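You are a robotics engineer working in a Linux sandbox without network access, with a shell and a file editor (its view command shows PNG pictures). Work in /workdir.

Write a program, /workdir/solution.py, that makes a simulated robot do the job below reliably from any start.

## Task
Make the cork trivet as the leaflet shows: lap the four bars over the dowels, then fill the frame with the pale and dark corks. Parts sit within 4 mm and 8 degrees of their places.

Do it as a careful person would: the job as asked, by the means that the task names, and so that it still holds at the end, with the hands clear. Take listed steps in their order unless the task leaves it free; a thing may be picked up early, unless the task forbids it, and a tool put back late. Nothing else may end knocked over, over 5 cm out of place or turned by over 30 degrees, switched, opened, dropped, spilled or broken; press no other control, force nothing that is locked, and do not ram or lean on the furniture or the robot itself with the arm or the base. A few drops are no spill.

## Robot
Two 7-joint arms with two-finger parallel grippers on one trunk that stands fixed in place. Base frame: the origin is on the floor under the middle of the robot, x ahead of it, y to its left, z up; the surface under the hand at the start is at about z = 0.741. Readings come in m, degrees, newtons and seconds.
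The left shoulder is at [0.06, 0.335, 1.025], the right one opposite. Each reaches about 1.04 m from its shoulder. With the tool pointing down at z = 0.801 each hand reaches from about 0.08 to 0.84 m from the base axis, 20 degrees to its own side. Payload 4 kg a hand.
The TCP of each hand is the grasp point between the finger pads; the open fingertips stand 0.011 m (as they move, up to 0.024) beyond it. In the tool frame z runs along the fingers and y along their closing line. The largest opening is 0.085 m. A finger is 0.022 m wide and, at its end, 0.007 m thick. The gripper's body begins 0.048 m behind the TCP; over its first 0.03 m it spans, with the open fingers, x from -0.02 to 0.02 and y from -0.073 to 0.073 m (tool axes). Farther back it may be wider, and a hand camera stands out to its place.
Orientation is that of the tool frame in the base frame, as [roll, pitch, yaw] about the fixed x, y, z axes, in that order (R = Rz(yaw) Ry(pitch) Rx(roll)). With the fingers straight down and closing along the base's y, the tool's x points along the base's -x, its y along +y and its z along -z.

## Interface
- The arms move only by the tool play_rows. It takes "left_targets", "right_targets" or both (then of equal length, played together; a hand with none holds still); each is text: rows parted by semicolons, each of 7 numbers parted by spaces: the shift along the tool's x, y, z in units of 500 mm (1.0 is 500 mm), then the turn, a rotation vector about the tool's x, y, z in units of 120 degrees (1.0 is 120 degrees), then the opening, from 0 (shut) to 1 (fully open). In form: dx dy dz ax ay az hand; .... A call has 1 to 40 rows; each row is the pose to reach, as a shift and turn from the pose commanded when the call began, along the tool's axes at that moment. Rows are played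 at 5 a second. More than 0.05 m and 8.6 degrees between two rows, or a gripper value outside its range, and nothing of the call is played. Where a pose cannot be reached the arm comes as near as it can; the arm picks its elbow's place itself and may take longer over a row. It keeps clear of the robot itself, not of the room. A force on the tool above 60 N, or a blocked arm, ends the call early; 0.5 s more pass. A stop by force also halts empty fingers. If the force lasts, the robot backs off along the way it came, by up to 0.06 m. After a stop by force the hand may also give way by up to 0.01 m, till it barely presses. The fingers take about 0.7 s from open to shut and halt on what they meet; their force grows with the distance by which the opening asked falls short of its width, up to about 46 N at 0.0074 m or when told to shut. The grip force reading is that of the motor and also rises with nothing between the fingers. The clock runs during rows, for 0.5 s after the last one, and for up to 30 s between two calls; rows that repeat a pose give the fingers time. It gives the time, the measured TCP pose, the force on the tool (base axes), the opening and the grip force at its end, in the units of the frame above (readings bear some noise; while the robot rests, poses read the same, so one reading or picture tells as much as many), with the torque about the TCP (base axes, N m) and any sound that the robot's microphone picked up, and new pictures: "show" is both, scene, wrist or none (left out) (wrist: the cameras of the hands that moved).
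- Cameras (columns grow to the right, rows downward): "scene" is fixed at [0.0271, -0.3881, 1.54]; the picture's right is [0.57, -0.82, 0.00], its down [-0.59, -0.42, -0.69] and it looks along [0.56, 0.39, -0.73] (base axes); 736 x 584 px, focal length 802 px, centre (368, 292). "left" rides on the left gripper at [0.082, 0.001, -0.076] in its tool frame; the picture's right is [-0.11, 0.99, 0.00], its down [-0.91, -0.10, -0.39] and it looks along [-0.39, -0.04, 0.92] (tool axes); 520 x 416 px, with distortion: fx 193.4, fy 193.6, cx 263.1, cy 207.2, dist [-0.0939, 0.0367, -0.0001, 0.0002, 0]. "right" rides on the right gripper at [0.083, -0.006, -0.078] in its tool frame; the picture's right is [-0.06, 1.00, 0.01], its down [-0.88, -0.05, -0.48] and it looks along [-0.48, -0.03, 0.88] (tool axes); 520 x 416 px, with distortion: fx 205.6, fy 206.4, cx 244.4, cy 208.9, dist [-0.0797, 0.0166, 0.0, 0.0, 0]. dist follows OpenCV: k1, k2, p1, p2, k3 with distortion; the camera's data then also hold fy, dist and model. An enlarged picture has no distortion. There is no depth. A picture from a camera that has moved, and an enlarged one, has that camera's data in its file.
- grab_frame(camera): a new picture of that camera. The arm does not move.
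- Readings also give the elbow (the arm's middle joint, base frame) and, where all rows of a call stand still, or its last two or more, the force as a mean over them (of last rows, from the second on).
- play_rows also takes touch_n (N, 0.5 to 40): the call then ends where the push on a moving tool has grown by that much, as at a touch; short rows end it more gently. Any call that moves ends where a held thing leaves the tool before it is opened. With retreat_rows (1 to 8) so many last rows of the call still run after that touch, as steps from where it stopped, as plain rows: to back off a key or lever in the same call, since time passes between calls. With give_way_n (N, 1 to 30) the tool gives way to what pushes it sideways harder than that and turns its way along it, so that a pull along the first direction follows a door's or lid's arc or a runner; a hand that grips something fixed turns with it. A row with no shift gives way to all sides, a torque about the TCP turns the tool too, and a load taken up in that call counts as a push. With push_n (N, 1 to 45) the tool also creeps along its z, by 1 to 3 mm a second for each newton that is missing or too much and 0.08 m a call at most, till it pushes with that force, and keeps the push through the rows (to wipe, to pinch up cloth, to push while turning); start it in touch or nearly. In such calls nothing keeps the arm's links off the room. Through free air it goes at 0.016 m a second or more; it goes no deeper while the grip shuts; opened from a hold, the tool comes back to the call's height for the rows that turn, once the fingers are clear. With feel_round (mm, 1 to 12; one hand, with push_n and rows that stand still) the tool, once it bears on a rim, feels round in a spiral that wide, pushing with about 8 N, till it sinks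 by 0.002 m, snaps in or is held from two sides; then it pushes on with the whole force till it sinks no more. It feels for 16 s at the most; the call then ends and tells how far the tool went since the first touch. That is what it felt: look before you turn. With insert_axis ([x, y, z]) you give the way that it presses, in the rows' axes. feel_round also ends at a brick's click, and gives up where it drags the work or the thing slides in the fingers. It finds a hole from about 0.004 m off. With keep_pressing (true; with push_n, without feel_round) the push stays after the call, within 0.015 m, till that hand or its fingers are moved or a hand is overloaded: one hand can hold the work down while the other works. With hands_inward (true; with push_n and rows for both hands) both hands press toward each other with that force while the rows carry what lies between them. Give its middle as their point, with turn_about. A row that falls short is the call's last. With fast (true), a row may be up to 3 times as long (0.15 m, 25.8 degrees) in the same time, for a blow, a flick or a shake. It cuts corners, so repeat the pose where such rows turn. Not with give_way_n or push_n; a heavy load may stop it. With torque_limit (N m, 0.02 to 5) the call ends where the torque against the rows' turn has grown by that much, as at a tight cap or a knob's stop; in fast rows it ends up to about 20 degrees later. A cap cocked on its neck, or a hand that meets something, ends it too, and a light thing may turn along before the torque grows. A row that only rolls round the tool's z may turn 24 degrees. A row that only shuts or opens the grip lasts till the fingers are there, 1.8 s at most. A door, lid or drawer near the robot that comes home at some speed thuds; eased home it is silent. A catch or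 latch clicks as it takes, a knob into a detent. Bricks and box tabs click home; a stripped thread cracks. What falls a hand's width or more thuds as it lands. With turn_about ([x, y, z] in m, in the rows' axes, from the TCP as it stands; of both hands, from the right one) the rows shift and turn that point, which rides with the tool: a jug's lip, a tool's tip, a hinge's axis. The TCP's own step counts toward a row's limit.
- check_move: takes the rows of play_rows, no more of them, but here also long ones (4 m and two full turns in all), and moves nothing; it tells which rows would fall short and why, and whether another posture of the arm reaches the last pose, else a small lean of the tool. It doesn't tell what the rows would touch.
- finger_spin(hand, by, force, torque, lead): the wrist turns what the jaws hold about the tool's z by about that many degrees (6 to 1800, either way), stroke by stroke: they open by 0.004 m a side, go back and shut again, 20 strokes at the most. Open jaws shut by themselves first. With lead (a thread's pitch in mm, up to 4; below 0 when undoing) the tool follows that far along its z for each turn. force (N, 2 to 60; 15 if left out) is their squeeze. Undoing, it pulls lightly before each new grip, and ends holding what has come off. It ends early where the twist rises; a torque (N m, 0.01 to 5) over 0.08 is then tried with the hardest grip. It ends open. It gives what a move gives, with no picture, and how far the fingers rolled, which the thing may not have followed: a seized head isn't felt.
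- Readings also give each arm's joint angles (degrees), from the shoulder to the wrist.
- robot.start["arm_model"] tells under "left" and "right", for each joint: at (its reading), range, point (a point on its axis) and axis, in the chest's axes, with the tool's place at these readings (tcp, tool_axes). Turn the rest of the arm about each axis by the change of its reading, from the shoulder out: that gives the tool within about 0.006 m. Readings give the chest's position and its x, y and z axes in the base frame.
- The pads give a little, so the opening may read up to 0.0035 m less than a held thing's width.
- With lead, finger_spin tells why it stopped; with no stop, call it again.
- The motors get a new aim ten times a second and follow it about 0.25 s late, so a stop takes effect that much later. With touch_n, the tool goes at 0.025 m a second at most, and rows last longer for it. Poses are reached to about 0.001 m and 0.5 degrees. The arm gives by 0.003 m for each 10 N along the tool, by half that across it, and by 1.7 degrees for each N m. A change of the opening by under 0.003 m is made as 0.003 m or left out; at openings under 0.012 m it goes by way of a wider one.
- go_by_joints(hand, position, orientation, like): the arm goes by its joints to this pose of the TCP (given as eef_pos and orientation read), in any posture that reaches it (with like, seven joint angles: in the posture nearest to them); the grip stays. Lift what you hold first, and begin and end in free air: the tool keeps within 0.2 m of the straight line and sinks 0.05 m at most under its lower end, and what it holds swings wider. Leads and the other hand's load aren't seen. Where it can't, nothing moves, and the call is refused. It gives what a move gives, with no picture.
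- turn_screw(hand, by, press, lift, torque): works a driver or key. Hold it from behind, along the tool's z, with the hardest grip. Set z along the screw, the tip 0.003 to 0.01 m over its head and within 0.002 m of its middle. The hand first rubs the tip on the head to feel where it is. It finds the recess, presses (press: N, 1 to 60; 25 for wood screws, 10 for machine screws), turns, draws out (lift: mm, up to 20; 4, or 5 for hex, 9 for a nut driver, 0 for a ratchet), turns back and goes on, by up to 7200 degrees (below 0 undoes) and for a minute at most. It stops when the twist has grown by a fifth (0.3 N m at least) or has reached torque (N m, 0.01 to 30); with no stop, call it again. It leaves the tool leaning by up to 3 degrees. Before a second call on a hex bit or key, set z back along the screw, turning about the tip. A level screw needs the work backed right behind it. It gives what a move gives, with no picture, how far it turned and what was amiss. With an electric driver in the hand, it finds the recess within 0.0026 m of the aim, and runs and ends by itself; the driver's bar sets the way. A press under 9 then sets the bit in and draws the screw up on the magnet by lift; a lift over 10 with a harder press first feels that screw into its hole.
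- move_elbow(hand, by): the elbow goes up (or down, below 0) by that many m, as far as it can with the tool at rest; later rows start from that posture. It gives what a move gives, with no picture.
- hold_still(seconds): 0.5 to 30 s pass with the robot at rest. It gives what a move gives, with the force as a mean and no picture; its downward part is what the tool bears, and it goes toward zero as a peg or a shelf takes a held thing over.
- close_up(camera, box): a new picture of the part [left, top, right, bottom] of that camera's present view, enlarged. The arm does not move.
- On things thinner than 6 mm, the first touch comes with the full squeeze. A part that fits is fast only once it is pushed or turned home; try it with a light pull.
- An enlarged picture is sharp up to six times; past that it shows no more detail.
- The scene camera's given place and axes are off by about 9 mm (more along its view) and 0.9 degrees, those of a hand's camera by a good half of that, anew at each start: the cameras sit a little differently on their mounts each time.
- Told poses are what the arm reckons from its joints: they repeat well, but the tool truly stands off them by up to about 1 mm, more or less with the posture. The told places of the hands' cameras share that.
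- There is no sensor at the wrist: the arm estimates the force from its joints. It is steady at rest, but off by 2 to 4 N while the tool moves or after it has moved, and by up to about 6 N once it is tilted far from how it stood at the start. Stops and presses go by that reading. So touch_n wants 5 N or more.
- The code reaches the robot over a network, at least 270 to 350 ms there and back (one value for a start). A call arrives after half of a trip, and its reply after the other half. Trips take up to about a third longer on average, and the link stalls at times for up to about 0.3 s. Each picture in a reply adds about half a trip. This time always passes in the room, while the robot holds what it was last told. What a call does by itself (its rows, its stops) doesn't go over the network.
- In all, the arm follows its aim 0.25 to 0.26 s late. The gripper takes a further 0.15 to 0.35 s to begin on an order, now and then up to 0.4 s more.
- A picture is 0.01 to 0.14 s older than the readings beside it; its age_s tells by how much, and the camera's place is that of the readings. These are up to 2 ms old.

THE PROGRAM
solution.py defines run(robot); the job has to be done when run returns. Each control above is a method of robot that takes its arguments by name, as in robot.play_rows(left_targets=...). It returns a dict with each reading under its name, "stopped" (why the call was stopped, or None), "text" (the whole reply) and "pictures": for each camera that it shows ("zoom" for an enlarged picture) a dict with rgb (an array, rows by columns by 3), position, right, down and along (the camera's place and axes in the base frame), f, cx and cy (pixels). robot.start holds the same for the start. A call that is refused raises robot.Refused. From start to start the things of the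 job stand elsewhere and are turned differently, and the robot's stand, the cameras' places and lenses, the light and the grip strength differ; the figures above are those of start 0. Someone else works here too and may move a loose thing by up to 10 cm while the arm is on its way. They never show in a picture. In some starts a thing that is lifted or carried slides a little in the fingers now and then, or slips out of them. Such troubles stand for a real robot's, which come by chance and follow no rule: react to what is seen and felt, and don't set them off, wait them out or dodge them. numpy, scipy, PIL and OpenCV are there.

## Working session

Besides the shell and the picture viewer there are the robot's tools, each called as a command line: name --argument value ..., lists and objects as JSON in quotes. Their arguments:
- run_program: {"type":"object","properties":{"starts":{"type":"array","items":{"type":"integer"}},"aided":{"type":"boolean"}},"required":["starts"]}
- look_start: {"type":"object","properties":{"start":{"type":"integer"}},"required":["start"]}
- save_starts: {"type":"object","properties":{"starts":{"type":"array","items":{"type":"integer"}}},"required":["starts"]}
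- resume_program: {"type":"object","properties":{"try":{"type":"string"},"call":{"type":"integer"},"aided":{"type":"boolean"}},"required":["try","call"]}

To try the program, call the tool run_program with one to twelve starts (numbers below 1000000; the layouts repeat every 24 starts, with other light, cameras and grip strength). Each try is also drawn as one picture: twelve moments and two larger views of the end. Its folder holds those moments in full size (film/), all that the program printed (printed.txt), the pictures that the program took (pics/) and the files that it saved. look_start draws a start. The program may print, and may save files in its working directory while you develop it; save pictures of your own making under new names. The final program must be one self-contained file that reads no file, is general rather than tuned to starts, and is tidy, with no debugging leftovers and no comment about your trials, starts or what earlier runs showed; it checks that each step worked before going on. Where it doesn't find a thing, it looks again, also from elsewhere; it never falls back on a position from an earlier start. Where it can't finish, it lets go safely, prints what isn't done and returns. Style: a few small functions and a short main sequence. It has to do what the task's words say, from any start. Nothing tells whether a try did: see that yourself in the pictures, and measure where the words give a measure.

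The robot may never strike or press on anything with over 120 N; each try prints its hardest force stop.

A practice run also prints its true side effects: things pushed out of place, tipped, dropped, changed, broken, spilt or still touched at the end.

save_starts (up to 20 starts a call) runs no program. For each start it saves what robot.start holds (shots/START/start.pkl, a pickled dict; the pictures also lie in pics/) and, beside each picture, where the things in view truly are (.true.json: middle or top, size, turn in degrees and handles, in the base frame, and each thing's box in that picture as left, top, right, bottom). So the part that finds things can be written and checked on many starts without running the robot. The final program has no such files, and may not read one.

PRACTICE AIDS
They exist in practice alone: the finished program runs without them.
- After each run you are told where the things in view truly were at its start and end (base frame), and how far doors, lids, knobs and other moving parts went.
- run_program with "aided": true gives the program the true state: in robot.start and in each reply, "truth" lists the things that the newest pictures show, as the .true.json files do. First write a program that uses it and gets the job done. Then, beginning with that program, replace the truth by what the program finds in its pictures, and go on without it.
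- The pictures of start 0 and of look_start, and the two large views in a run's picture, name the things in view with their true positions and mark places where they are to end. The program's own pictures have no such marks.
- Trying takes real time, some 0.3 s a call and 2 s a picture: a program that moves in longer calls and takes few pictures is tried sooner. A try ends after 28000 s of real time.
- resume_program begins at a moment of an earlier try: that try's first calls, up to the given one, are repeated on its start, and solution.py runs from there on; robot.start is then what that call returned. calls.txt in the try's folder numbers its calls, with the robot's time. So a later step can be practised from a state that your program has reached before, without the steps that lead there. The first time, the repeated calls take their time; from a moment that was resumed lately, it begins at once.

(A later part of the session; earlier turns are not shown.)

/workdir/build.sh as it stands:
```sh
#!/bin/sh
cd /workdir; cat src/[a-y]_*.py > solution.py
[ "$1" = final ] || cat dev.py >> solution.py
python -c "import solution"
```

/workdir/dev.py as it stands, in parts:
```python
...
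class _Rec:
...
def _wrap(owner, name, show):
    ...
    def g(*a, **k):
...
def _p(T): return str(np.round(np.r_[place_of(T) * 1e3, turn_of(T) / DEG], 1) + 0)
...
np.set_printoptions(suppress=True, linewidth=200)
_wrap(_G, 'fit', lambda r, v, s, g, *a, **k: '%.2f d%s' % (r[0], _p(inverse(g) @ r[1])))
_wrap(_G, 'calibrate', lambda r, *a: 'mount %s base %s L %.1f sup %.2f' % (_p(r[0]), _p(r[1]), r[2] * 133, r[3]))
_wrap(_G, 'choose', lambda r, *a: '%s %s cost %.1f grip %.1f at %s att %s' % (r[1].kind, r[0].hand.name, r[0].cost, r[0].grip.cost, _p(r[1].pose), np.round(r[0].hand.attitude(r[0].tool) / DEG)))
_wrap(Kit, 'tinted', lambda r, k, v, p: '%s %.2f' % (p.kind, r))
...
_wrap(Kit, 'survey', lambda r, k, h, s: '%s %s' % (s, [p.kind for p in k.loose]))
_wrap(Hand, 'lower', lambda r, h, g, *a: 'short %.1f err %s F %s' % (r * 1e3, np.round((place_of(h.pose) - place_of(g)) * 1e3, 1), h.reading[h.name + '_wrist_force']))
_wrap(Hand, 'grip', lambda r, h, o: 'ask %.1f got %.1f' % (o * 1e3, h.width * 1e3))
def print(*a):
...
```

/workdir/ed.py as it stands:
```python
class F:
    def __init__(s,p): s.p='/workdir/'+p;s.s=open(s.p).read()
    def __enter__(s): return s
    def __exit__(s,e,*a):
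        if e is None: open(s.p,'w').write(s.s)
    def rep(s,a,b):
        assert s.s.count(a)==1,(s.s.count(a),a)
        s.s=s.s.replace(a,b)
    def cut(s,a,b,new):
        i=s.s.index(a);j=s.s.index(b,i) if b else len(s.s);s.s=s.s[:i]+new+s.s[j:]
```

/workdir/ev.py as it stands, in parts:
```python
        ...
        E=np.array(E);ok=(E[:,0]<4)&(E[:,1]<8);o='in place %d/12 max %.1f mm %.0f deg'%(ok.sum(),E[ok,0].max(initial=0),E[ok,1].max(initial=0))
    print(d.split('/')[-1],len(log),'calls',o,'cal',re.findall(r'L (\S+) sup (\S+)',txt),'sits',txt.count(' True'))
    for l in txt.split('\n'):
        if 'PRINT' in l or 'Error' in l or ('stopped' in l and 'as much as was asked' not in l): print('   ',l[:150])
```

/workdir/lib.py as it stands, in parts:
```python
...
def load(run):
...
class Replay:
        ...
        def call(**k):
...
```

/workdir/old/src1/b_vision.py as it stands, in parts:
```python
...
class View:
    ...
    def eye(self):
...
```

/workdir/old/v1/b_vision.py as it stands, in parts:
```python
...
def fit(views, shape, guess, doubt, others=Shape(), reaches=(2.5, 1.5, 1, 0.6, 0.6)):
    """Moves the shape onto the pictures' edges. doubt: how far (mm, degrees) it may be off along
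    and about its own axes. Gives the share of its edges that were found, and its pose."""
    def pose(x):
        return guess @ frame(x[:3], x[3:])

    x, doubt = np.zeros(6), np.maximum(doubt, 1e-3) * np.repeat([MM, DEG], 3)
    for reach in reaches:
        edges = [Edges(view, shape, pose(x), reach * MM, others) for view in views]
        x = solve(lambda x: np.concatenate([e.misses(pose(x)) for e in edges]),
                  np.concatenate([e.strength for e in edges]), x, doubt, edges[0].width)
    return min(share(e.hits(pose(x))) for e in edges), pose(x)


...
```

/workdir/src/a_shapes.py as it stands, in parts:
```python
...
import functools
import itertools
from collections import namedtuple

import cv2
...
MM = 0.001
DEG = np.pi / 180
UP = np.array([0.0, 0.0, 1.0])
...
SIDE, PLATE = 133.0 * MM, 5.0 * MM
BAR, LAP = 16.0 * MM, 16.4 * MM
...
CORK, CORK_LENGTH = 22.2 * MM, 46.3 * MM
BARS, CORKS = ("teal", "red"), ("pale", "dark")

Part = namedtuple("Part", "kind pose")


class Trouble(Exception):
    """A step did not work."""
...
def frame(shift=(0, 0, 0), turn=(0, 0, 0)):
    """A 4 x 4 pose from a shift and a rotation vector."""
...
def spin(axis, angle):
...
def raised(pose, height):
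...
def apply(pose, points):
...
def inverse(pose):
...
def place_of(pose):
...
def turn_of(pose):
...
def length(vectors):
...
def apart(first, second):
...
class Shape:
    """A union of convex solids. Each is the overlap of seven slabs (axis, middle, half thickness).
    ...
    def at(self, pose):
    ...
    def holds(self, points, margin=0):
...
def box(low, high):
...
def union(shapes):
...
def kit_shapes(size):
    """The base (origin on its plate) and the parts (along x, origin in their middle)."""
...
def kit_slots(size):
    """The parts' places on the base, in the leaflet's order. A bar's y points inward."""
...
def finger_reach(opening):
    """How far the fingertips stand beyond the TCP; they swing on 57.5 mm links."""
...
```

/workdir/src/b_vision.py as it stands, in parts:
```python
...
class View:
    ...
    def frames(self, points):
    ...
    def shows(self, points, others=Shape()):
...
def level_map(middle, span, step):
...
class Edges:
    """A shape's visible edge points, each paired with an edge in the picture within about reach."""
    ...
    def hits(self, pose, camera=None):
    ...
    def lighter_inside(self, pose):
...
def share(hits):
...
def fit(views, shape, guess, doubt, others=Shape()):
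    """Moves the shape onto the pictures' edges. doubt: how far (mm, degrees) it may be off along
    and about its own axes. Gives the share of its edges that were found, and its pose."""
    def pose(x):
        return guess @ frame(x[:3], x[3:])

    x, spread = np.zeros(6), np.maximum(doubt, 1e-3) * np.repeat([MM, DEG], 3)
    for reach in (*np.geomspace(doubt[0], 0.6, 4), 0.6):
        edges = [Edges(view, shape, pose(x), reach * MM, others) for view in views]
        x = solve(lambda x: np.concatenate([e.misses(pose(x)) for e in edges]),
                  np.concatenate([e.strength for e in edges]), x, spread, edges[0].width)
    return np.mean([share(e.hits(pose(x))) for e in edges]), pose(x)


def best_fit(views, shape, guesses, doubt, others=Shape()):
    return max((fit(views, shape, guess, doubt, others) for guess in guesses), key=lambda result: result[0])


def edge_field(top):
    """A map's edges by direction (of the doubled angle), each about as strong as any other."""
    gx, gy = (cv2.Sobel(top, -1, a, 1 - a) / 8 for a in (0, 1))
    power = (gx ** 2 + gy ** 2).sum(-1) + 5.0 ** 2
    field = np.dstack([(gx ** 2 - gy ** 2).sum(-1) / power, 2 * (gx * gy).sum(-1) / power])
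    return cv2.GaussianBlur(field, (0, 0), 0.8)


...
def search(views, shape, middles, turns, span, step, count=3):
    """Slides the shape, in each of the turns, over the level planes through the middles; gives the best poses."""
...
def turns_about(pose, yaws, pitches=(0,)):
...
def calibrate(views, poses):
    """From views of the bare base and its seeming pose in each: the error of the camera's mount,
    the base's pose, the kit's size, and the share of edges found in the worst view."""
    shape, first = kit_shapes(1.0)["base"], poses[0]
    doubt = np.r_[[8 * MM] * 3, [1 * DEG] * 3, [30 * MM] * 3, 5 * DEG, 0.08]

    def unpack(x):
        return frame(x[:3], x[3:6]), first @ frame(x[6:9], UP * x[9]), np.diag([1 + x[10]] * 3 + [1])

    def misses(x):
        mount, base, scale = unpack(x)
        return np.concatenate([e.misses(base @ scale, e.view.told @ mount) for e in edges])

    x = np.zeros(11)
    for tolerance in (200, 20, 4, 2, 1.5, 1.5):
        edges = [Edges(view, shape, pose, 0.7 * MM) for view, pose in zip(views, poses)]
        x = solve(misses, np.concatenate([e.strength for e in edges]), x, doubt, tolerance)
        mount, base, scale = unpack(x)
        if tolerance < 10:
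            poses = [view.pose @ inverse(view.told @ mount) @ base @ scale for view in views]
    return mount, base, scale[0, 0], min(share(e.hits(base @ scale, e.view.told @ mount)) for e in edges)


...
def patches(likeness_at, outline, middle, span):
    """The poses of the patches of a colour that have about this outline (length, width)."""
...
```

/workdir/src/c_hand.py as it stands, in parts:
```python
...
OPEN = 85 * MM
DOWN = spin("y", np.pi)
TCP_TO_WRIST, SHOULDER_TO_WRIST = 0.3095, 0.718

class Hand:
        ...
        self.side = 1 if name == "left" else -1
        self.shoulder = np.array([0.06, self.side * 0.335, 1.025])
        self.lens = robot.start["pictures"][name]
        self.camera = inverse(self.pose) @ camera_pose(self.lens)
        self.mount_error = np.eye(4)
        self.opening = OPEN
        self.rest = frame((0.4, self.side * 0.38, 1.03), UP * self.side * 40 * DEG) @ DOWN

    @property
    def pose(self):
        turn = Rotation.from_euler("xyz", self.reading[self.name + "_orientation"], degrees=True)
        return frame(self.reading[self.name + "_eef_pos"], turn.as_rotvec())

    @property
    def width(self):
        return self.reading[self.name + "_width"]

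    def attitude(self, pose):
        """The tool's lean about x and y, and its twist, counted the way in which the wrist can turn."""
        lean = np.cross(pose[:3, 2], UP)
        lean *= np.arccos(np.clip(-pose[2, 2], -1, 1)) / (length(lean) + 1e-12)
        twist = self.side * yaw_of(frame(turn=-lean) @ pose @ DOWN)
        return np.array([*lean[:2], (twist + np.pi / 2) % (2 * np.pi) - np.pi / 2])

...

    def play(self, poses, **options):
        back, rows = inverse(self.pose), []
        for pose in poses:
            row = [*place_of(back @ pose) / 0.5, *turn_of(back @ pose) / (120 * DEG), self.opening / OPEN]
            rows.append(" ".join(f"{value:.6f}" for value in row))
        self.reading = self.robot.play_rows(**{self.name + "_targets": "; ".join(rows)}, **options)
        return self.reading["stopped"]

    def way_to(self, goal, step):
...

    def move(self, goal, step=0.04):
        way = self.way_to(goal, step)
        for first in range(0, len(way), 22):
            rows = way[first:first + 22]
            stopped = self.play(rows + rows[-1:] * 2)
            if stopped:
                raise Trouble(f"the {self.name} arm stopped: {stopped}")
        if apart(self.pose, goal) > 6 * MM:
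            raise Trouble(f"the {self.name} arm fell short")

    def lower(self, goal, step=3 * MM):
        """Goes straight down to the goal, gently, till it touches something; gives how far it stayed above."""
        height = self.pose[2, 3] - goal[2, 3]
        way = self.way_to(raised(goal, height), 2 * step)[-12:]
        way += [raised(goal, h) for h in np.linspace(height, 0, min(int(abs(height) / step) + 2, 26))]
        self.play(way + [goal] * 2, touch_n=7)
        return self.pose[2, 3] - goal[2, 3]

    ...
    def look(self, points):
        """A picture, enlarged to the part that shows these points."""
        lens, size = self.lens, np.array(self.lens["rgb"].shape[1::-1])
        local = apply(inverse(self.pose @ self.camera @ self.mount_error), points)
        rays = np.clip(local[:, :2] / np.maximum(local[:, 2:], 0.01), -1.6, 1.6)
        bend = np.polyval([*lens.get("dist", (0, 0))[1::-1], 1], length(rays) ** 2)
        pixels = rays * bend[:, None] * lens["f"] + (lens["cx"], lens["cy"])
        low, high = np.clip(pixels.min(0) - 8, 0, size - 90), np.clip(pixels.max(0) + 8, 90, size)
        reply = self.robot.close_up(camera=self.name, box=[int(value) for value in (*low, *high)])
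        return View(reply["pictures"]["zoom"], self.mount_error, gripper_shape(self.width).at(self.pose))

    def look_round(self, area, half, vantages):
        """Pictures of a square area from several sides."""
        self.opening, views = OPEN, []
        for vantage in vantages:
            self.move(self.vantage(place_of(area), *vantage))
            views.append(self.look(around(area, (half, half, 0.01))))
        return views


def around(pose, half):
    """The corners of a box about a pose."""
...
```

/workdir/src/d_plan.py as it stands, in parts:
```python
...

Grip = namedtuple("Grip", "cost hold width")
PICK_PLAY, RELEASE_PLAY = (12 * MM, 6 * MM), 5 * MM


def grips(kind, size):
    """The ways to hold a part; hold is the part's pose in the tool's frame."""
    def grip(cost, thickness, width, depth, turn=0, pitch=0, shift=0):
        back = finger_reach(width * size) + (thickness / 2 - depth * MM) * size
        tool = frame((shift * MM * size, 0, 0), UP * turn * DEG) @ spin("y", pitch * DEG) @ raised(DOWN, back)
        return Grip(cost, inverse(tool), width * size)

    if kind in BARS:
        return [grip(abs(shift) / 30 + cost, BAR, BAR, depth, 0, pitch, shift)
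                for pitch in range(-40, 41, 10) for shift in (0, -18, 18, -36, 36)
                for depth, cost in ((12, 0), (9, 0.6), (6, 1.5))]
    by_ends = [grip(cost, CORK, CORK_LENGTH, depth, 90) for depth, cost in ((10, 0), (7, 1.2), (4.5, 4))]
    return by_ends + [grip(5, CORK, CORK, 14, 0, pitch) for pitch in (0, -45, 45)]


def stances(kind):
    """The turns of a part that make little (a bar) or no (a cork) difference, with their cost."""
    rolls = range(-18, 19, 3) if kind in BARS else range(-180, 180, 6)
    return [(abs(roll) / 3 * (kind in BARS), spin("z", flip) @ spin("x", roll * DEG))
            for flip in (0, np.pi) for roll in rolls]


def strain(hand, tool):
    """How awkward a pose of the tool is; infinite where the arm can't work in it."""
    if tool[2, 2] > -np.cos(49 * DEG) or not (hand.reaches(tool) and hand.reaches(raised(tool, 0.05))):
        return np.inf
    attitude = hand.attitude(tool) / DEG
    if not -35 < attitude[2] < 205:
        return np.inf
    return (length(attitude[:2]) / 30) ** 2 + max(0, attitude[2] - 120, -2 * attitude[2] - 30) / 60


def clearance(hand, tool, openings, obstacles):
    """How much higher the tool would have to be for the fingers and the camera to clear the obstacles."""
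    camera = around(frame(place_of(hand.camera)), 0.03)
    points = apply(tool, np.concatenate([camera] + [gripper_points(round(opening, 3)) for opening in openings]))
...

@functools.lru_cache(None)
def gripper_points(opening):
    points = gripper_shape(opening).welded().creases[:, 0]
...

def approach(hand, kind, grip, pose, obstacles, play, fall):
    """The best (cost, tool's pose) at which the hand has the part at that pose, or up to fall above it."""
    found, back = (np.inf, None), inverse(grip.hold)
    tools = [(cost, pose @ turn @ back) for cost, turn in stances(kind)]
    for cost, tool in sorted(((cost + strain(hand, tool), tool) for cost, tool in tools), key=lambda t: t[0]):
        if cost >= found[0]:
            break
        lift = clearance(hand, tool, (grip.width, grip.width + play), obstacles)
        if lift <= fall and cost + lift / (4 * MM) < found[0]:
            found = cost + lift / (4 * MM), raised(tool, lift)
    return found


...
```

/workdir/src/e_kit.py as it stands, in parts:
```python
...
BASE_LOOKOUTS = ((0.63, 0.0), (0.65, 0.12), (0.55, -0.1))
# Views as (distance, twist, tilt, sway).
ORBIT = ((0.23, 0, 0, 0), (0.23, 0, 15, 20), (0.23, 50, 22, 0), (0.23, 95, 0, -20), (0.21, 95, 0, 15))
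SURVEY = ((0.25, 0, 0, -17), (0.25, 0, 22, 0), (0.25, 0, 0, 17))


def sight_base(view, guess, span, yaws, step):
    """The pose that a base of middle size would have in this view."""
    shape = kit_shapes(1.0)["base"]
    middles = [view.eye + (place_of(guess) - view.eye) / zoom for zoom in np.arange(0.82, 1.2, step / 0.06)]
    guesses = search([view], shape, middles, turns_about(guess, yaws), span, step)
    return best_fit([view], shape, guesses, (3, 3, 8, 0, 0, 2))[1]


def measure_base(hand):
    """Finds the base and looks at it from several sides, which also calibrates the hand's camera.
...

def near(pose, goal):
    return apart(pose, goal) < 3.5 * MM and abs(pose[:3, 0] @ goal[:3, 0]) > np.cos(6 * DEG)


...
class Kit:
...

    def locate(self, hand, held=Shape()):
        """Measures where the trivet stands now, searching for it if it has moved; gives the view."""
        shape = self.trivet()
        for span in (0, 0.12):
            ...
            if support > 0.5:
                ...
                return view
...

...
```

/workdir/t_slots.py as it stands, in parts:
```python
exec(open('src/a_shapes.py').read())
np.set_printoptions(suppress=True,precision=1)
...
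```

```bash
cd /workdir && python - <<'EOF'
from ed import F
with F('src/b_vision.py') as f:
    f.cut('def best_fit','def edge_field','''def best_fit(views, shape, guesses, doubt, others=Shape()):
    """The best fit from several guesses; the first guess is the likeliest and wins a near tie."""
    fits = [fit(views, shape, guess, doubt, others) for guess in guesses]
    return max(fits, key=lambda result: result[0] + 0.03 * (result is fits[0]))


''')
with F('src/c_hand.py') as f:
    f.rep("0.3095, 0.718","0.3095, 0.722")
    f.rep('''    def attitude(self''','''    @property
    def loaded(self):
        return self.width > self.opening + 2 * MM

    def attitude(self''')
    f.cut('    def move(','    def lower','''    def move(self, goal, step=0.04):
        for _ in range(2):
            way = self.way_to(goal, step)
            for rows in (way[first:first + 22] for first in range(0, len(way), 22)):
                stopped = self.play(rows + rows[-1:] * 2)
                if stopped:
                    raise Trouble(f"the {self.name} arm {stopped}")
            if apart(self.pose, goal) < 6 * MM:
                return
        raise Trouble(f"the {self.name} arm fell short")

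''')
    f.rep('''def look_round(self, area, half, vantages):
        """Pictures of a square area from several sides."""
        self.opening, views = OPEN, []
        for vantage in vantages:
            self.move(self.vantage(place_of(area), *vantage))''','''def look_round(self, area, half, vantages):
        """Pictures of a square area from several vantages, each as (distance, twist, tilt, sway)."""
        self.opening, views = OPEN, []
        for vantage in vantages:
            self.move(self.vantage(place_of(area), *vantage))''')
with F('src/d_plan.py') as f:
    f.cut('Grip = named','def strain','''Grip = namedtuple("Grip", "cost hold width")
Plan = namedtuple("Plan", "cost hand grip play start end")
# How much wider than the part the fingers open, how far the part may fall, and how far a bar may be rolled.
Leeway = namedtuple("Leeway", "play fall roll")
PICKS = (Leeway(12 * MM, 0.5 * MM, 21), Leeway(6 * MM, 0.5 * MM, 21))
RELEASE_PLAY = 5 * MM


def setting_down(kind, extra_fall=0):
    return Leeway(RELEASE_PLAY, (20 * MM if kind in CORKS else 0.5 * MM) + extra_fall, 9)


def grip_on(kind, size, cost, depth, across=True, pitch=0, shift=0):
    """A grip depth mm deep, across the part or by its ends; hold is the part's pose in the tool's frame."""
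    thickness = (BAR if kind in BARS else CORK) * size
    width = thickness if across else CORK_LENGTH * size
    tool = (spin("z", 0 if across else 90 * DEG) @ frame((shift * MM * size, 0, 0), (0, pitch * DEG, 0))
            @ raised(DOWN, finger_reach(width) + thickness / 2 - depth * MM * size))
    return Grip(cost, inverse(tool), width)


def grips(kind, size):
    if kind in BARS:
        return [grip_on(kind, size, cost + abs(shift) / 30, depth, True, pitch, shift)
                for depth, cost in ((12, 0), (9, 0.6), (6, 1.5))
                for pitch in range(-45, 46, 9) for shift in (0, -18, 18, -36, 36)]
    by_ends = [grip_on(kind, size, cost + abs(shift) / 2, depth, False, 0, shift)
               for depth, cost in ((10, 0), (7, 1.2), (4.5, 4)) for shift in (0, -5, 5)]
    return by_ends + [grip_on(kind, size, 6, 14, True, pitch) for pitch in (0, -30, 30)]


def stances(kind, most):
    """The turns of a part that make little (a bar) or no (a cork) difference, with their cost."""
    rolls = range(-most, most + 1, 3) if kind in BARS else range(-180, 180, 6)
    return [(7 * abs(roll) / most * (kind in BARS), spin("z", flip) @ spin("x", roll * DEG))
            for flip in (0, np.pi) for roll in rolls]


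''')
    f.cut('def approach(',None,'''def approach(hand, part, grip, obstacles, leeway):
    """The best (cost, tool's pose) at which the hand has the part in this grip, at its pose or just above."""
    found, back = (np.inf, None), inverse(grip.hold)
    tools = [(cost, part.pose @ turn @ back) for cost, turn in stances(part.kind, leeway.roll)]
    for cost, tool in sorted(((cost + strain(hand, tool), tool) for cost, tool in tools), key=first):
        if cost >= found[0]:
            break
        lift = clearance(hand, tool, (grip.width, grip.width + leeway.play), obstacles)
        if lift <= leeway.fall and cost + lift / (4 * MM) < found[0]:
            found = cost + lift / (4 * MM), raised(tool, lift)
    return found


def plan_transfer(hands, choice, part, goal, obstacles):
    """The best hand (rather the first) and grip to bring the part to the goal; of infinite cost if there is none."""
    found = Plan(np.inf, *[None] * 5)
    for hand, grip in itertools.product(hands, sorted(choice, key=first)):
        cost = grip.cost + 2 * hands.index(hand)
        if cost >= found.cost:
            continue
        at_end, end = approach(hand, Part(part.kind, goal), grip, obstacles, setting_down(part.kind))
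        for tight, leeway in enumerate(PICKS):
            if cost + at_end + tight < found.cost:
                at_start, start = approach(hand, part, grip, obstacles, leeway)
                found = min(found, Plan(cost + at_end + tight + at_start, hand, grip, leeway.play, start, end), key=first)
    return found
''')
    f.rep('''def stances(kind''','''@functools.lru_cache(None)
def stances(kind''')
with F('src/a_shapes.py') as f:
    f.rep('''Part = namedtuple("Part", "kind pose")
''','''Part = namedtuple("Part", "kind pose")
first = operator.itemgetter(0)
''')
    f.rep("import itertools\n","import itertools\nimport operator\n")
with F('src/c_hand.py') as f:
    f.rep("(way[first:first + 22] for first in range(0, len(way), 22))","(way[row:row + 22] for row in range(0, len(way), 22))")
with F('src/b_vision.py') as f:
    f.rep('shape, first = kit_shapes','shape, guess = kit_shapes');f.rep("first @ frame(x[6:9]","guess @ frame(x[6:9]")
with F('src/e_kit.py') as f:
    f.cut('# Views as','def sight_base','''ORBIT = ((0.23, 0, 0, 0), (0.23, 0, 15, 20), (0.23, 50, 22, 0), (0.23, 95, 0, -20), (0.21, 95, 0, 15))


''')
    f.cut('def near(',None,'''def face_of(part):
    """By how many quarter turns a bar lies rolled over."""
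    return round(np.arctan2(part.pose[2, 1], part.pose[2, 2]) / (90 * DEG)) if part.kind in BARS else 0


def in_place(part, goal):
    """A cork that lies level so near its place can rest nowhere but in it."""
    near = apart(part.pose, goal) < (3.5 * MM if part.kind in BARS else 7 * MM)
    return near and abs(part.pose[:3, 0] @ goal[:3, 0]) > np.cos(7 * DEG) and face_of(part) == 0


def lengthwise(pose):
    return [pose @ frame((shift * MM, 0, 0)) for shift in (0, -6, 6)]


class Kit:
    """What is known of the trivet and its parts. Seated parts are kept by slot, in the base's frame."""

    def __init__(self, home, size):
        self.home, self.base, self.size = home, home, size
        self.shapes, self.slots = kit_shapes(size), kit_slots(size)
        self.seated, self.loose, self.board = {}, [], None
        board = box((-0.16, -0.32, -0.1), (0.16, 0.32, -PLATE * size))
        mat = box((-0.6, -0.8, -0.1), (0.6, 0.8, -PLATE * size - 7 * MM))
        leaflet = box((0.18, -0.3, -0.1), (0.3, 0.3, 0.3))
        self.room = (board + mat + leaflet).at(home)

    def vacant(self, kind=None):
        return [i for i, slot in enumerate(self.slots) if i not in self.seated and kind in (None, slot.kind)]

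    def shape_of(self, parts):
        return union(self.shapes[part.kind].at(part.pose) for part in parts)

    def trivet(self):
        """The base with its parts; the corks' edges are left out, as corks lie loosely."""
        bars, corks = (self.shape_of(p for p in self.seated.values() if p.kind in kinds) for kinds in (BARS, CORKS))
        return self.shapes["base"] + bars + Shape(corks.slabs)

    def things(self, without=None):
        return self.trivet().at(self.base) + self.shape_of(part for part in self.loose if part is not without)

    def outline(self, kind):
        return np.multiply((SIDE, BAR) if kind in BARS else (CORK_LENGTH, CORK), self.size)

    def axis_of(self, part):
        return apply(part.pose, np.outer(np.linspace(-0.42, 0.42, 13), (self.outline(part.kind)[0], 0, 0)))

    def locate(self, views, others=Shape()):
        """Measures where the trivet stands now, searching for it if it has moved."""
        shape, doubt = self.trivet(), (2.5, 2.5, 0, 0, 0, 1.5)
        support, pose = fit(views, shape, self.base, doubt, others)
        if support < 0.6:
            turns = turns_about(self.base, range(-42, 43, 3))
            guesses = search(views, shape, [place_of(self.base)], turns, 0.12, 2 * MM)
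            support, pose = best_fit(views, shape, [pose] + guesses, doubt, others)
        if support < 0.45:
            raise Trouble("the base is not where it was")
        self.base = pose

    @functools.lru_cache(8)
    def board_colour(self, view):
        points = apply(self.home, level_map(0, (0.1, 0.25), 0.01))
        bare = np.abs(apply(inverse(self.base), points)).max(-1) > 0.08
        colours = view.colours(points)[bare & view.shows(points)]
        wooden = colours[colours[:, 0] > colours[:, 2] * 1.15]
        if len(wooden) > 12:
            self.board = np.median(wooden, 0)
        if self.board is None:
            raise Trouble("I can't see the board")
        return self.board

    def likeness(self, views, kind, points):
        """How much (0 to 1) the views show this kind's colour at each point."""
        return np.mean([likeness(view.colours(points), self.board_colour(view), kind) * view.frames(points)
                        for view in views], 0)

    def tinted(self, views, part):
        middle = apply(part.pose, level_map(0, self.outline(part.kind) * (0.3, 0.15), 2 * MM))
        return self.likeness(views, part.kind, middle).mean() > 0.3

    def plausible(self, views, part):
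        """Whether the part has its kind's colour and lies where no other thing is."""
        return self.things().holds(self.axis_of(part), 3 * MM).mean() < 0.4 and self.tinted(views, part)

    def hollow(self, views, part):
        """An empty place on the base has nearly a pale cork's colour and outline, but is darker than its rim."""
        if part.kind != "pale" or np.abs(place_of(inverse(self.base) @ part.pose)).max() > SIDE / 2:
            return False
        edges = [Edges(view, self.shapes[part.kind], part.pose, 0.6 * MM, self.things()) for view in views]
        return np.mean([share(e.hits(part.pose) * e.lighter_inside(part.pose)) for e in edges]) < 0.42

    def pin(self, views, part):
        """The best fit near a guess, which is also tried with a bar on its other faces or a cork's end raised."""
        hops = [spin("x", face * 90 * DEG) for face in (1, 2, 3)]
        if part.kind in CORKS:
            hops = [frame(np.multiply((end, 0, abs(end)), 3.5 * MM), (0, -end * 10 * DEG, 0)) for end in (-2, -1, 1, 2)]
        pose, doubt = part.pose, (2, 2, 2, 3 * (part.kind in BARS), 4, 4)
        for _ in range(2):
            guesses = lengthwise(pose) + [pose @ hop for hop in hops]
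            support, pose = best_fit(views, self.shapes[part.kind], guesses, doubt, self.things())
        return support, Part(part.kind, pose)

    def enter(self, views, guess):
        """If the views show a part near this guess well, enters it as seated or as loose."""
        if not self.plausible(views, guess):
            return
        support, part = self.pin(views, guess)
        if support < 0.4 or not self.plausible(views, part) or self.hollow(views, part):
            return
        for index in self.vacant(part.kind):
            slot = self.slots[index]
            if in_place(part, self.base @ slot.pose):
                self.seated[index] = slot if part.kind in CORKS else Part(part.kind, inverse(self.base) @ part.pose)
                return
        if support > 0.5:
            self.loose.append(part)

    def find_by_colour(self, views, kind, area):
        middle = place_of(area) + UP * (self.outline(kind)[1] / 2 - PLATE * self.size)
        yaws, pitches = ((-3, 0, 3), range(-21, 22, 7)) if kind in BARS else ((-9, 0, 9), range(-50, 51, 25))
        for patch in patches(functools.partial(self.likeness, views, kind), self.outline(kind), middle, 0.17):
            if self.plausible(views, Part(kind, patch)):
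                middles, turns = place_of(patch) + np.outer((-7, 0, 7), UP * MM), turns_about(patch, yaws, pitches)
                self.enter(views, Part(kind, search(views, self.shapes[kind], middles, turns, 0.012, 1.5 * MM)[0]))

    def find_by_edges(self, views, kind):
        """For corks on the trivet, where the colours run together."""
        middles = place_of(self.base) + np.outer(range(13, 35, 7), UP * MM)
        turns = turns_about(self.base, range(0, 180, 10), (-20, 0, 20))
        for guess in search(views, self.shapes[kind], middles, turns, 0.07, 1.5 * MM, 15):
            self.enter(views, Part(kind, guess))


def look_over(hand, area, attempt):
    """Three views of an area; they differ from one attempt to the next."""
    twist = (0, 35, 70)[attempt % 3]
    return hand.look_round(area, 0.15, [(0.25, twist, tilt, sway) for tilt, sway in ((0, -17), (22, 0), (0, 17))])


def survey(kit, views, area):
    """Finds the loose parts about the area's middle."""
    for kind in BARS + CORKS:
        if kit.vacant(kind):
            kit.find_by_colour(views, kind, area)


def review(kit, hand, attempt):
    """Looks at the trivet: where it stands, what has come to sit in it, and else what lies on it.
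    Once it is full, every part is checked again."""
    views, wanted = look_over(hand, kit.base, attempt), kit.vacant()[0]
    kind, kit.loose = kit.slots[wanted].kind, []
    kit.locate(views)
    for index in kit.vacant(kind):
        kit.enter(views, Part(kind, kit.base @ kit.slots[index].pose))
    if wanted in kit.vacant():
        survey(kit, views, kit.base)
        if kind in CORKS:
            kit.find_by_edges(views, kind)
    if not kit.vacant():
        for index, slot in enumerate(kit.slots):
            del kit.seated[index]
            kit.enter(views, Part(slot.kind, kit.base @ slot.pose))
''')
EOF
cat > src/f_job.py <<'EOF'


# ---------------------------------------------------------------- the job

# Where to look for parts, from the base: ahead, and toward the side on which they are likeliest.
PART_LOOKOUTS = ((0, 0.18), (0, 0), (-0.17, 0.15), (0.03, 0.28), (-0.17, -0.1), (0, -0.18))
CARRY, HOVER = 40 * MM, 23 * MM
# Aims for a bar in mm, along it and inward; its holes leave more room outward.
BAR_AIMS = ((0, -1.1), (0, -1.1), (0, 0), (0, -2.2), (1.2, -1.1), (-1.2, -1.1))
ATTEMPTS = 12


def take_turn(hand, hands):
    for other in hands:
        if other is not hand and apart(other.pose, other.rest) > 0.02:
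            other.move(other.rest)


def check_grip(hand, kind, grip):
    if not (hand.loaded and -4.5 * MM < hand.width - grip.width < 2.5 * MM):
        raise Trouble(f"the {kind} part is not held as it should be")


def pick(kit, plan, part):
    """Looks once more from just above the part, takes it and lifts it."""
    hand = plan.hand
    hand.opening = plan.grip.width + plan.play + 0.02
    hand.move(raised(plan.start, CARRY))
    views = [hand.look(around(part.pose, kit.outline(part.kind)[[0, 1, 1]] / 2 + 0.02))]
    support, pose = best_fit(views, kit.shapes[part.kind], lengthwise(part.pose), (2, 2, 0.5, 0, 1, 2), kit.things(part))
    if support < 0.4 or not kit.tinted(views, Part(part.kind, pose)):
        raise Trouble(f"the {part.kind} part is not where I saw it")
    tool = pose @ inverse(part.pose) @ plan.start
    hand.grip(plan.grip.width + plan.play)
    if hand.lower(tool) > 3 * MM:
        raise Trouble("the fingers met something on their way down")
    hand.grip(plan.grip.width - 8 * MM)
    check_grip(hand, part.kind, plan.grip)
    kit.loose = [other for other in kit.loose if other is not part]
    hand.move(raised(tool, CARRY), 0.015)


def release(hand, retreat=(0, 0, 0)):
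    hand.grip(max(hand.width, hand.opening) + RELEASE_PLAY * hand.loaded)
    hand.move(frame(retreat) @ hand.pose, 0.006)
    hand.move(raised(hand.pose, CARRY + 0.02), 0.015)


def watch(kit, hand, kind, grip):
    """Measures the trivet and the held part in one picture; gives the grip as it now is."""
    check_grip(hand, kind, grip)
    shape, guess = kit.shapes[kind], hand.pose @ grip.hold
    views = [hand.look(np.r_[around(kit.base, (0.08, 0.08, 0.02)), shape.at(guess).creases[:, 0]])]
    clamped = np.abs(grip.hold[1, :3])
    doubt = np.r_[4 - 3.3 * clamped, 0.7 + 7 * clamped * (0, 1, 1)]
    support, pose = fit(views, shape, guess, doubt)
    if support < 0.65:
        slides = itertools.product((0, -7 * MM, 7 * MM), (0, -5 * MM, 5 * MM), (0, -8 * DEG, 8 * DEG))
        guesses = [hand.pose @ frame(place_of(grip.hold) + (x, 0, z), (0, turn, 0)) @ frame(turn=turn_of(grip.hold))
                   for x, z, turn in slides]
        support, pose = best_fit(views, shape, guesses, doubt)
    if support < 0.4:
        raise Trouble(f"I can't make out the {kind} part in the fingers")
    kit.locate(views, shape.at(pose))
    return grip._replace(hold=inverse(hand.pose) @ pose)


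def aim(kit, hand, slot, grip):
    goal = Part(slot.kind, kit.base @ slot.pose)
    tool = approach(hand, goal, grip, kit.room + kit.things(), setting_down(slot.kind, 2 * MM))[1]
    if tool is None:
        raise Trouble(f"the {slot.kind} part lies badly in the fingers")
    return tool


def insert(kit, plan):
    """Lines the held part up over the next slot, lowers it, and lets go once it is down."""
    hand, grip, slot = plan.hand, plan.grip, kit.slots[kit.vacant()[0]]
    for along, inward in BAR_AIMS if slot.kind in BARS else [(0, 0)] * 2:
        target = Part(slot.kind, slot.pose @ frame((along * MM, inward * MM, 0)))
        for height in (CARRY, HOVER):
            hand.move(raised(aim(kit, hand, target, grip), height), 0.03)
            grip = watch(kit, hand, slot.kind, grip)
        tool = aim(kit, hand, target, grip)
        if slot.kind in CORKS:
            down = hand.lower(tool) < 2.5 * MM
        else:
            hand.lower(raised(tool, -2.5 * MM), 2 * MM)
            grip = watch(kit, hand, slot.kind, grip)
            down = in_place(Part(slot.kind, hand.pose @ grip.hold), kit.base @ slot.pose)
        if down:
            return release(hand)
        hand.move(raised(hand.pose, HOVER), 0.01)
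    raise Trouble(f"the {slot.kind} part won't go into its place")


def lay_down(hand, tool):
    hand.move(raised(hand.pose, max(0, tool[2, 3] + CARRY - hand.pose[2, 3])), 0.015)
    hand.move(raised(tool, CARRY), 0.03)
    hand.lower(tool)


def set_aside(kit, plan):
    lay_down(plan.hand, plan.end)
    release(plan.hand)


def tip_over(kit, plan):
    """Sets the held bar on its edge, leaning so far toward the robot that it falls on its next face."""
    middle, (ahead, left) = place_of(plan.end @ plan.grip.hold), kit.home[:3, :2].T
    lay_down(plan.hand, frame(middle, -58 * DEG * left) @ frame(-middle) @ plan.end)
    plan.hand.move(raised(plan.hand.pose, 3 * MM))
    release(plan.hand, -0.025 * ahead)


def options(kit, hands, part):
    """The ways to go on with a part, as (cost, plan, part, action): into the next slot, or else to the
    free strip in front of the trivet, to turn it over or to take it anew. What lies on top comes first."""
    obstacles, choice = kit.room + kit.things(part), grips(part.kind, kit.size)
    level = Part(part.kind, part.pose @ spin("x", -face_of(part) * 90 * DEG))
    aside = kit.home @ frame((-0.098, 0, kit.outline(part.kind)[1] / 2 - PLATE * kit.size), UP * 90 * DEG)
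    x, y, z = place_of(inverse(kit.home) @ part.pose)
    cost = 20 * (abs(x) > 0.14 or abs(y) > 0.27) - z / MM
    best = (choice, kit.base @ kit.slots[kit.vacant()[0]].pose, insert)
    if face_of(part):
        best = ([grip_on(part.kind, kit.size, 0, 4)], aside, tip_over)
    for detour, (some, goal, action) in enumerate((best, (choice, aside, set_aside))):
        plan = plan_transfer(hands, some, level, goal, obstacles)
        if plan.hand:
            return [(cost + plan.cost + 10 * detour, plan, part, action)]
    return []


def choose(kit, hands, attempt):
    """Looks about till it sees a part for the next slot that a hand can take; gives the best option."""
    kind = kit.slots[kit.vacant()[0]].kind
    side = 1 if kind in BARS else -1
    hands = hands[::side if attempt % 4 < 3 else -side]
    parts = [part for part in kit.loose if length(kit.axis_of(part) - place_of(kit.base)).min() < 0.085]
    for lookout in (None, *PART_LOOKOUTS):
        if lookout:
            take_turn(hands[0], hands)
            area = kit.home @ frame((lookout[0], side * lookout[1], 0))
            parts = kit.loose = []
            survey(kit, look_over(hands[0], area, attempt), area)
        found = [option for part in parts if part.kind == kind and not kit.covered(part)
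                 for option in options(kit, hands, part)]
        if found:
            return min(found, key=first)[1:]
    raise Trouble(f"I see no {kind} part that I can take")


def move_part(kit, hands, attempt):
    """Brings one part a step nearer to its place. After a mishap it puts the part back and lets go."""
    plan, part, action = choose(kit, hands, attempt)
    take_turn(plan.hand, hands)
    try:
        pick(kit, plan, part)
        action(kit, plan)
    except Trouble:
        try:
            if plan.hand.loaded:
                lay_down(plan.hand, plan.start)
        finally:
            release(plan.hand)
        raise


def set_up(hands):
    measures = []
    for hand in hands[::-1]:
        take_turn(hand, hands)
        measures.append(measure_base(hand))
    bases, sizes = zip(*measures)
    return Kit(raised(bases[0], (bases[1] - bases[0])[2, 3] / 2), np.mean(sizes))


def attempted(step, *arguments):
    """The step's result, or None if it didn't work."""
    try:
        return step(*arguments)
    except Trouble as trouble:
        print(trouble)


def assemble(kit, hands):
    fewest, attempt = len(kit.slots), 0
    while kit.vacant() and attempt < ATTEMPTS:
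        attempted(move_part, kit, hands, attempt)
        attempted(review, kit, min(hands, key=lambda hand: apart(hand.pose, kit.base)), attempt)
        attempt = 0 if len(kit.vacant()) < fewest else attempt + 1
        fewest = min(fewest, len(kit.vacant()))
    return [kit.slots[index].kind for index in kit.vacant()]


def run(robot):
    hands = [Hand(robot, "left"), Hand(robot, "right")]
    kit = attempted(set_up, hands)
    missing = assemble(kit, hands) if kit else BARS + CORKS
    attempted(take_turn, None, hands)
    print(f"Not done: these parts are not in place: {', '.join(missing)}." if missing else "The trivet is complete.")
EOF
python - <<'EOF'
from ed import F
with F('src/e_kit.py') as f:
    f.rep('''    def locate(self''','''    def covered(self, part):
        """Whether another thing lies on the part."""
        top = self.axis_of(part) + UP * self.outline(part.kind)[1] / 4
        others = self.shape_of(self.seated.values()).at(self.base) + self.shape_of(p for p in self.loose if p is not part)
        return others.depth(top, top + UP, 0).any()

    def locate(self''')
with F('src/b_vision.py') as f:
    f.rep("for reach in (*np.geomspace(doubt[0], 0.6, 4), 0.6):","for reach in (2.5, 1.5, 1, 0.6, 0.6):")
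    f.rep("x, spread = np","x, doubt = np");f.rep("x, spread, edges","x, doubt, edges")
with F('src/c_hand.py') as f:
    f.rep('''    def play(self''','''    def call(self, control, **arguments):
        try:
            return getattr(self.robot, control)(**arguments)
        except self.robot.Refused as refusal:
            raise Trouble(f"the robot refused: {refusal}") from refusal

    def play(self''')
    f.rep("self.robot.play_rows(**{",'self.call("play_rows", **{');f.rep("self.robot.close_up(camera",'self.call("close_up", camera')
with F('dev.py') as f:
    f.cut("_wrap(_G, 'fit'","_wrap(_G, 'calib","""def _fit(r, v, s, g, *a, **k):
    if _sys._getframe(2).f_code.co_name not in ('<listcomp>', 'best_fit', 'pin'): return '%.2f d%s' % (r[0], _p(inverse(g[0] if isinstance(g, list) else g) @ r[1]))
_wrap(_G, 'fit', _fit); _wrap(_G, 'best_fit', _fit)
""")
    f.cut("_wrap(_G, 'choose'","_wrap(Hand, 'lower'","""_wrap(_G, 'choose', lambda r, *a: '%s %s %s cost %.1f grip %.1f at %s att %s end %s' % (r[1].kind, r[2].__name__, r[0].hand.name, r[0].cost, r[0].grip.cost, _p(r[1].pose), np.round(r[0].hand.attitude(r[0].start) / DEG) + 0, np.round(r[0].hand.attitude(r[0].end) / DEG) + 0))
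_wrap(Kit, 'pin', lambda r, k, v, p: '%s %.2f %s' % (p.kind, r[0], _p(inverse(k.base) @ r[1].pose)))
_wrap(Kit, 'hollow', lambda r, *a: 'True' if r else None)
_wrap(_G, 'survey', lambda r, k, *a: ' '.join(p.kind for p in k.loose))
_wrap(_G, 'review', lambda r, k, *a: 'vacant %s loose %s cpu %.0f' % (k.vacant(), [p.kind for p in k.loose], _time.process_time()))
""")
with F('ev.py') as f:
    f.rep(",'sits',txt.count(' True'))",",'reviews',txt.count('review <'),'cpu',re.findall(r'cpu (\\d+)',txt)[-1:])")
    f.rep("if 'PRINT' in l or 'Error' in l or ('stopped' in l and 'as much as was asked' not in l)","if ('PRINT' in l and 'is complete' not in l) or 'Error' in l or 'DROP' in l or ('   stopped' in l and 'as much as was asked' not in l and 'left the tool' not in l)")
    f.rep("l[:150]","l[:100]")
EOF
cat > t_plan.py <<'EOF'
from lib import *
import sys,json
from multiprocessing import Pool
class Rb: pass
def job(a):
    s,shift=a;T=json.load(open(f'shots/{s}/pics/000_scene.true.json'));T=T if isinstance(T,list) else [v for v in T.values() if isinstance(v,list)][0]
    B=[t for t in T if t['name']=='trivet base'][0];size=B['size'][0]/SIDE
    rb=Rb();rb.start=pickle.load(open(f'shots/{s}/start.pkl','rb'));H=[Hand(rb,'left'),Hand(rb,'right')]
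    base=frame((*B['centre'][:2],B['foot_top_z'][0]+PLATE*size),UP*(B['yaw']+90)*DEG);M=np.eye(4)
    if shift: M=frame((*shift[:2],base[2,3]),UP*shift[2]*DEG)@inverse(base)
    k=Kit(M@base,size);k.loose=[Part(t['name'].split()[0],M@frame(t['centre'],UP*t['yaw']*DEG)) for t in T if t['name'].endswith((' bar',' cork'))];out=[];t0=time.time()
    for i,slot in enumerate(k.slots):
        O=[o for p in k.loose if p.kind==slot.kind and not k.covered(p) for o in options(k,H[::1 if i<4 else -1],p)]
        if O:
            _,pl,p,act=min(O,key=first);rel=inverse(k.base@slot.pose)@pl.end@pl.grip.hold;rp=inverse(p.pose)@pl.start@pl.grip.hold
            out.append(('ASIDE' if act is not insert else '')+'%s%.0f'%(pl.hand.name[0],pl.cost)+('r%d,%d'%(np.arccos(min(1,rp[2,2]))/DEG+.5,np.arccos(min(1,rel[2,2]))/DEG+.5) if i<4 else 'f%d'%(rel[2,3]*1e3)))
            k.loose=[q for q in k.loose if q is not p]
        else: out.append('FAIL')
        k.seated[i]=slot
    return f'{s} {shift or ""} {time.time()-t0:.0f}s '+' '.join(out)
if __name__=='__main__':
    J=[(s,None) for s in(0,3,5,7,8,9,10,11)]+[(s,sh) for s,sh in enumerate([(x,y,a) for x in(.54,.73) for y in(-.09,0,.09) for a in(-20,0,20) if x>.6 or a and y][:12])]
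    with Pool(2) as P: print('\n'.join(P.map(job,J)))
EOF
./build.sh; export OMP_NUM_THREADS=1 OPENBLAS_NUM_THREADS=1; time python t_plan.py
```

```text
0  3s l1r0,0 l1r0,0 l1r0,0 l1r0,0 r1f5 r1f5 r1f5 r1f5 r2f8 r2f8 r2f8 r2f8
3  9s r5r0,0 l3r6,0 l1r0,0 l7r15,0 r2f7 r2f6 r2f7 r2f7 r4f12 r3f11 r2f8 r2f9
5  6s r3r0,0 l1r0,0 l1r0,0 l3r6,0 r1f4 r1f4 r1f4 r1f4 r2f8 r2f8 r2f8 r2f8
7  8s r3r0,0 l1r0,0 l1r0,0 l3r6,0 r2f5 r1f4 r1f4 r2f5 r3f10 r3f10 r2f8 r2f8
8  2s l1r0,0 l1r0,0 l1r0,0 l1r0,0 r1f5 r1f5 r1f5 r1f5 r2f9 r2f8 r2f8 r2f8
9  2s l1r0,0 l1r0,0 l1r0,0 l1r0,0 r1f4 r1f4 r1f4 r1f4 r2f8 r2f8 r2f8 r2f8
10  2s l1r0,0 l1r0,0 l1r0,0 l1r0,0 r1f5 r1f5 r1f5 r1f5 r2f8 r2f8 r2f8 r2f8
11  3s l1r0,0 l1r0,0 l1r0,0 l1r0,0 r2f7 r2f6 r1f5 r2f6 l4f8 r4f12 r2f8 r2f8
0 (0.54, -0.09, -20) 3s l1r0,0 l1r0,0 l1r0,0 l1r0,0 r1f5 r1f5 r1f5 r1f5 r2f8 r2f8 r2f8 r2f8
1 (0.54, -0.09, 20) 4s l1r0,0 l1r0,0 l1r0,0 l1r0,0 r2f4 r2f4 r2f4 r2f4 r2f8 r2f8 r2f8 r2f8
2 (0.54, 0.09, -20) 4s l1r0,0 l1r0,0 l1r0,0 l1r0,0 r1f5 r1f5 r1f5 r1f5 r2f8 r2f8 r2f8 r2f8
3 (0.54, 0.09, 20) 3s l1r0,0 l1r0,0 l1r0,0 l1r0,0 r2f5 r2f5 r2f5 r2f5 r2f8 r2f8 r2f8 r2f8
4 (0.73, -0.09, -20) 11s r4r0,0 r5r0,0 l7r12,0 r8r0,0 r2f6 r1f4 r1f4 r2f6 r3f10 r3f10 r2f8 r2f8
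5 (0.73, -0.09, 0) 9s r7r0,3 l2r0,0 l3r0,0 l14r15,6 r2f6 r2f6 r1f4 r1f4 r4f12 r3f11 r2f8 r2f8
6 (0.73, -0.09, 20) 8s l3r0,0 l1r0,0 l2r0,0 l10r0,3 r2f7 r2f6 r2f5 r2f5 ASIDEr0f-5 ASIDEr1f-5 r2f8 r2f8
7 (0.73, 0, -20) 9s r5r0,0 l5r12,0 l1r0,0 l9r18,0 r2f7 r2f7 r2f7 r2f8 r4f12 r3f11 r2f8 r2f9
8 (0.73, 0, 0) 7s l9r0,6 l1r0,0 l1r0,0 l5r3,0 r2f7 r2f7 r2f6 r2f7 r5f13 r5f13 r2f8 r3f9
9 (0.73, 0, 20) 8s l3r0,0 l1r0,0 l1r0,0 l4r0,0 r2f7 r2f7 r2f5 r2f5 l8f10 ASIDEr1f-4 r11f11 r13f18
10 (0.73, 0.09, -20) 10s r6r3,0 l4r9,0 l1r0,0 l8r18,0 r3f9 r3f9 l4f5 l4f5 r4f13 r4f13 r3f10 r3f10
11 (0.73, 0.09, 0) 8s l6r0,3 l1r0,0 l1r0,0 l6r12,0 r3f9 r3f8 r3f8 r3f8 l5f10 l5f11 r3f11 r4f11
real	1m6.330s
user	1m36.789s
sys	0m21.157s
```

```bash
cd /workdir && python - <<'EOF'
from ed import F
with F('src/d_plan.py') as f:
    f.cut('@functools.lru_cache(None)\ndef stances','def strain','''@functools.lru_cache(None)
def stances(kind, slant):
    """The turns that make no difference to a part, apart from a slant: a bar's roll or a cork's tilt."""
    axis, rolls = ("x", [0]) if kind in BARS else ("y", range(-176, 180, 8))
    return [spin(axis, angle * DEG) @ spin("z", flip) @ spin("x", roll * DEG)
            for angle in {-slant, slant} for flip in (0, np.pi) for roll in rolls]


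''')
    f.cut('    tools = [(cost, part.pose','    return found','''    for slant in range(0, leeway.slant + 1, 3):
        least = 7 * slant / leeway.slant
        tools = [part.pose @ turn @ back for turn in stances(part.kind, slant) if least < found[0]]
        for cost, tool in sorted(((least + strain(hand, tool), tool) for tool in tools), key=first):
            if cost >= found[0]:
                break
            lift = clearance(hand, tool, (grip.width, grip.width + leeway.play), obstacles)
            if lift <= leeway.fall:
                found = min(found, (cost + lift / (4 * MM), raised(tool, lift)), key=first)
''')
    f.rep('and how far a bar may be rolled.','and its greatest slant.');f.rep('"play fall roll"','"play fall slant"')
with F('t_plan.py') as f:
    f.cut("    J=[","    with Pool","    J=[(s,sh) for s,sh in enumerate([(.73,y,a) for y in(-.09,0,.09) for a in(10,20)]+[(.75,0,0),(.75,0,15),(.75,0,-15)])]\n")
EOF
./build.sh; export OMP_NUM_THREADS=1 OPENBLAS_NUM_THREADS=1; time python t_plan.py; git add -A src dev.py 2>/dev/null; mkdir -p old/v2; cp src/*.py old/v2
```

```text
0 (0.73, -0.09, 10) 7s l5r0,0 l1r0,0 l1r0,0 l5r0,0 r2f6 r2f6 r1f5 r2f5 r6f13 r6f13 r2f8 r2f8
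1 (0.73, -0.09, 20) 10s l3r0,0 l1r0,0 l2r0,0 r6r9,0 r2f6 r2f6 r2f4 r2f4 r8f11 r8f11 r2f8 r3f8
2 (0.73, 0, 10) 8s l3r0,0 l1r0,0 l1r0,0 l3r0,0 r2f8 r2f6 r2f6 r2f6 l6f10 l9f9 r2f8 r3f9
3 (0.73, 0, 20) 9s l3r0,0 l1r0,0 l1r0,0 l4r0,0 r3f8 r3f8 r2f6 r3f6 l8f9 ASIDEr1f-5 r4f6 r4f6
4 (0.73, 0.09, 10) 6s l3r0,0 l1r0,0 l1r0,0 l1r0,0 r3f9 r2f7 r3f7 r3f7 l5f9 l5f9 r5f13 r5f13
5 (0.73, 0.09, 20) 9s l2r0,0 l1r0,0 l1r0,0 l1r0,0 r3f9 r3f7 r3f7 r4f7 l5f8 l7f9 l8f9 r11f10
6 (0.75, 0, 0) 10s l13r0,9 l3r6,0 l1r0,0 l6r9,0 r2f8 r2f8 r2f6 r3f8 l9f16 r8f16 r3f9 r4f10
7 (0.75, 0, 15) 12s l3r0,0 l1r0,0 l1r0,0 l8r9,0 r2f7 r2f7 r2f6 r3f7 l7f10 l12f9 r5f9 r6f9
8 (0.75, 0, -15) 14s r5r0,0 l5r12,0 l3r3,0 FAIL r2f8 r2f8 r2f8 r2f8 r4f13 r4f12 r2f9 r3f9
real	0m45.590s
user	1m10.362s
sys	0m13.947s
```

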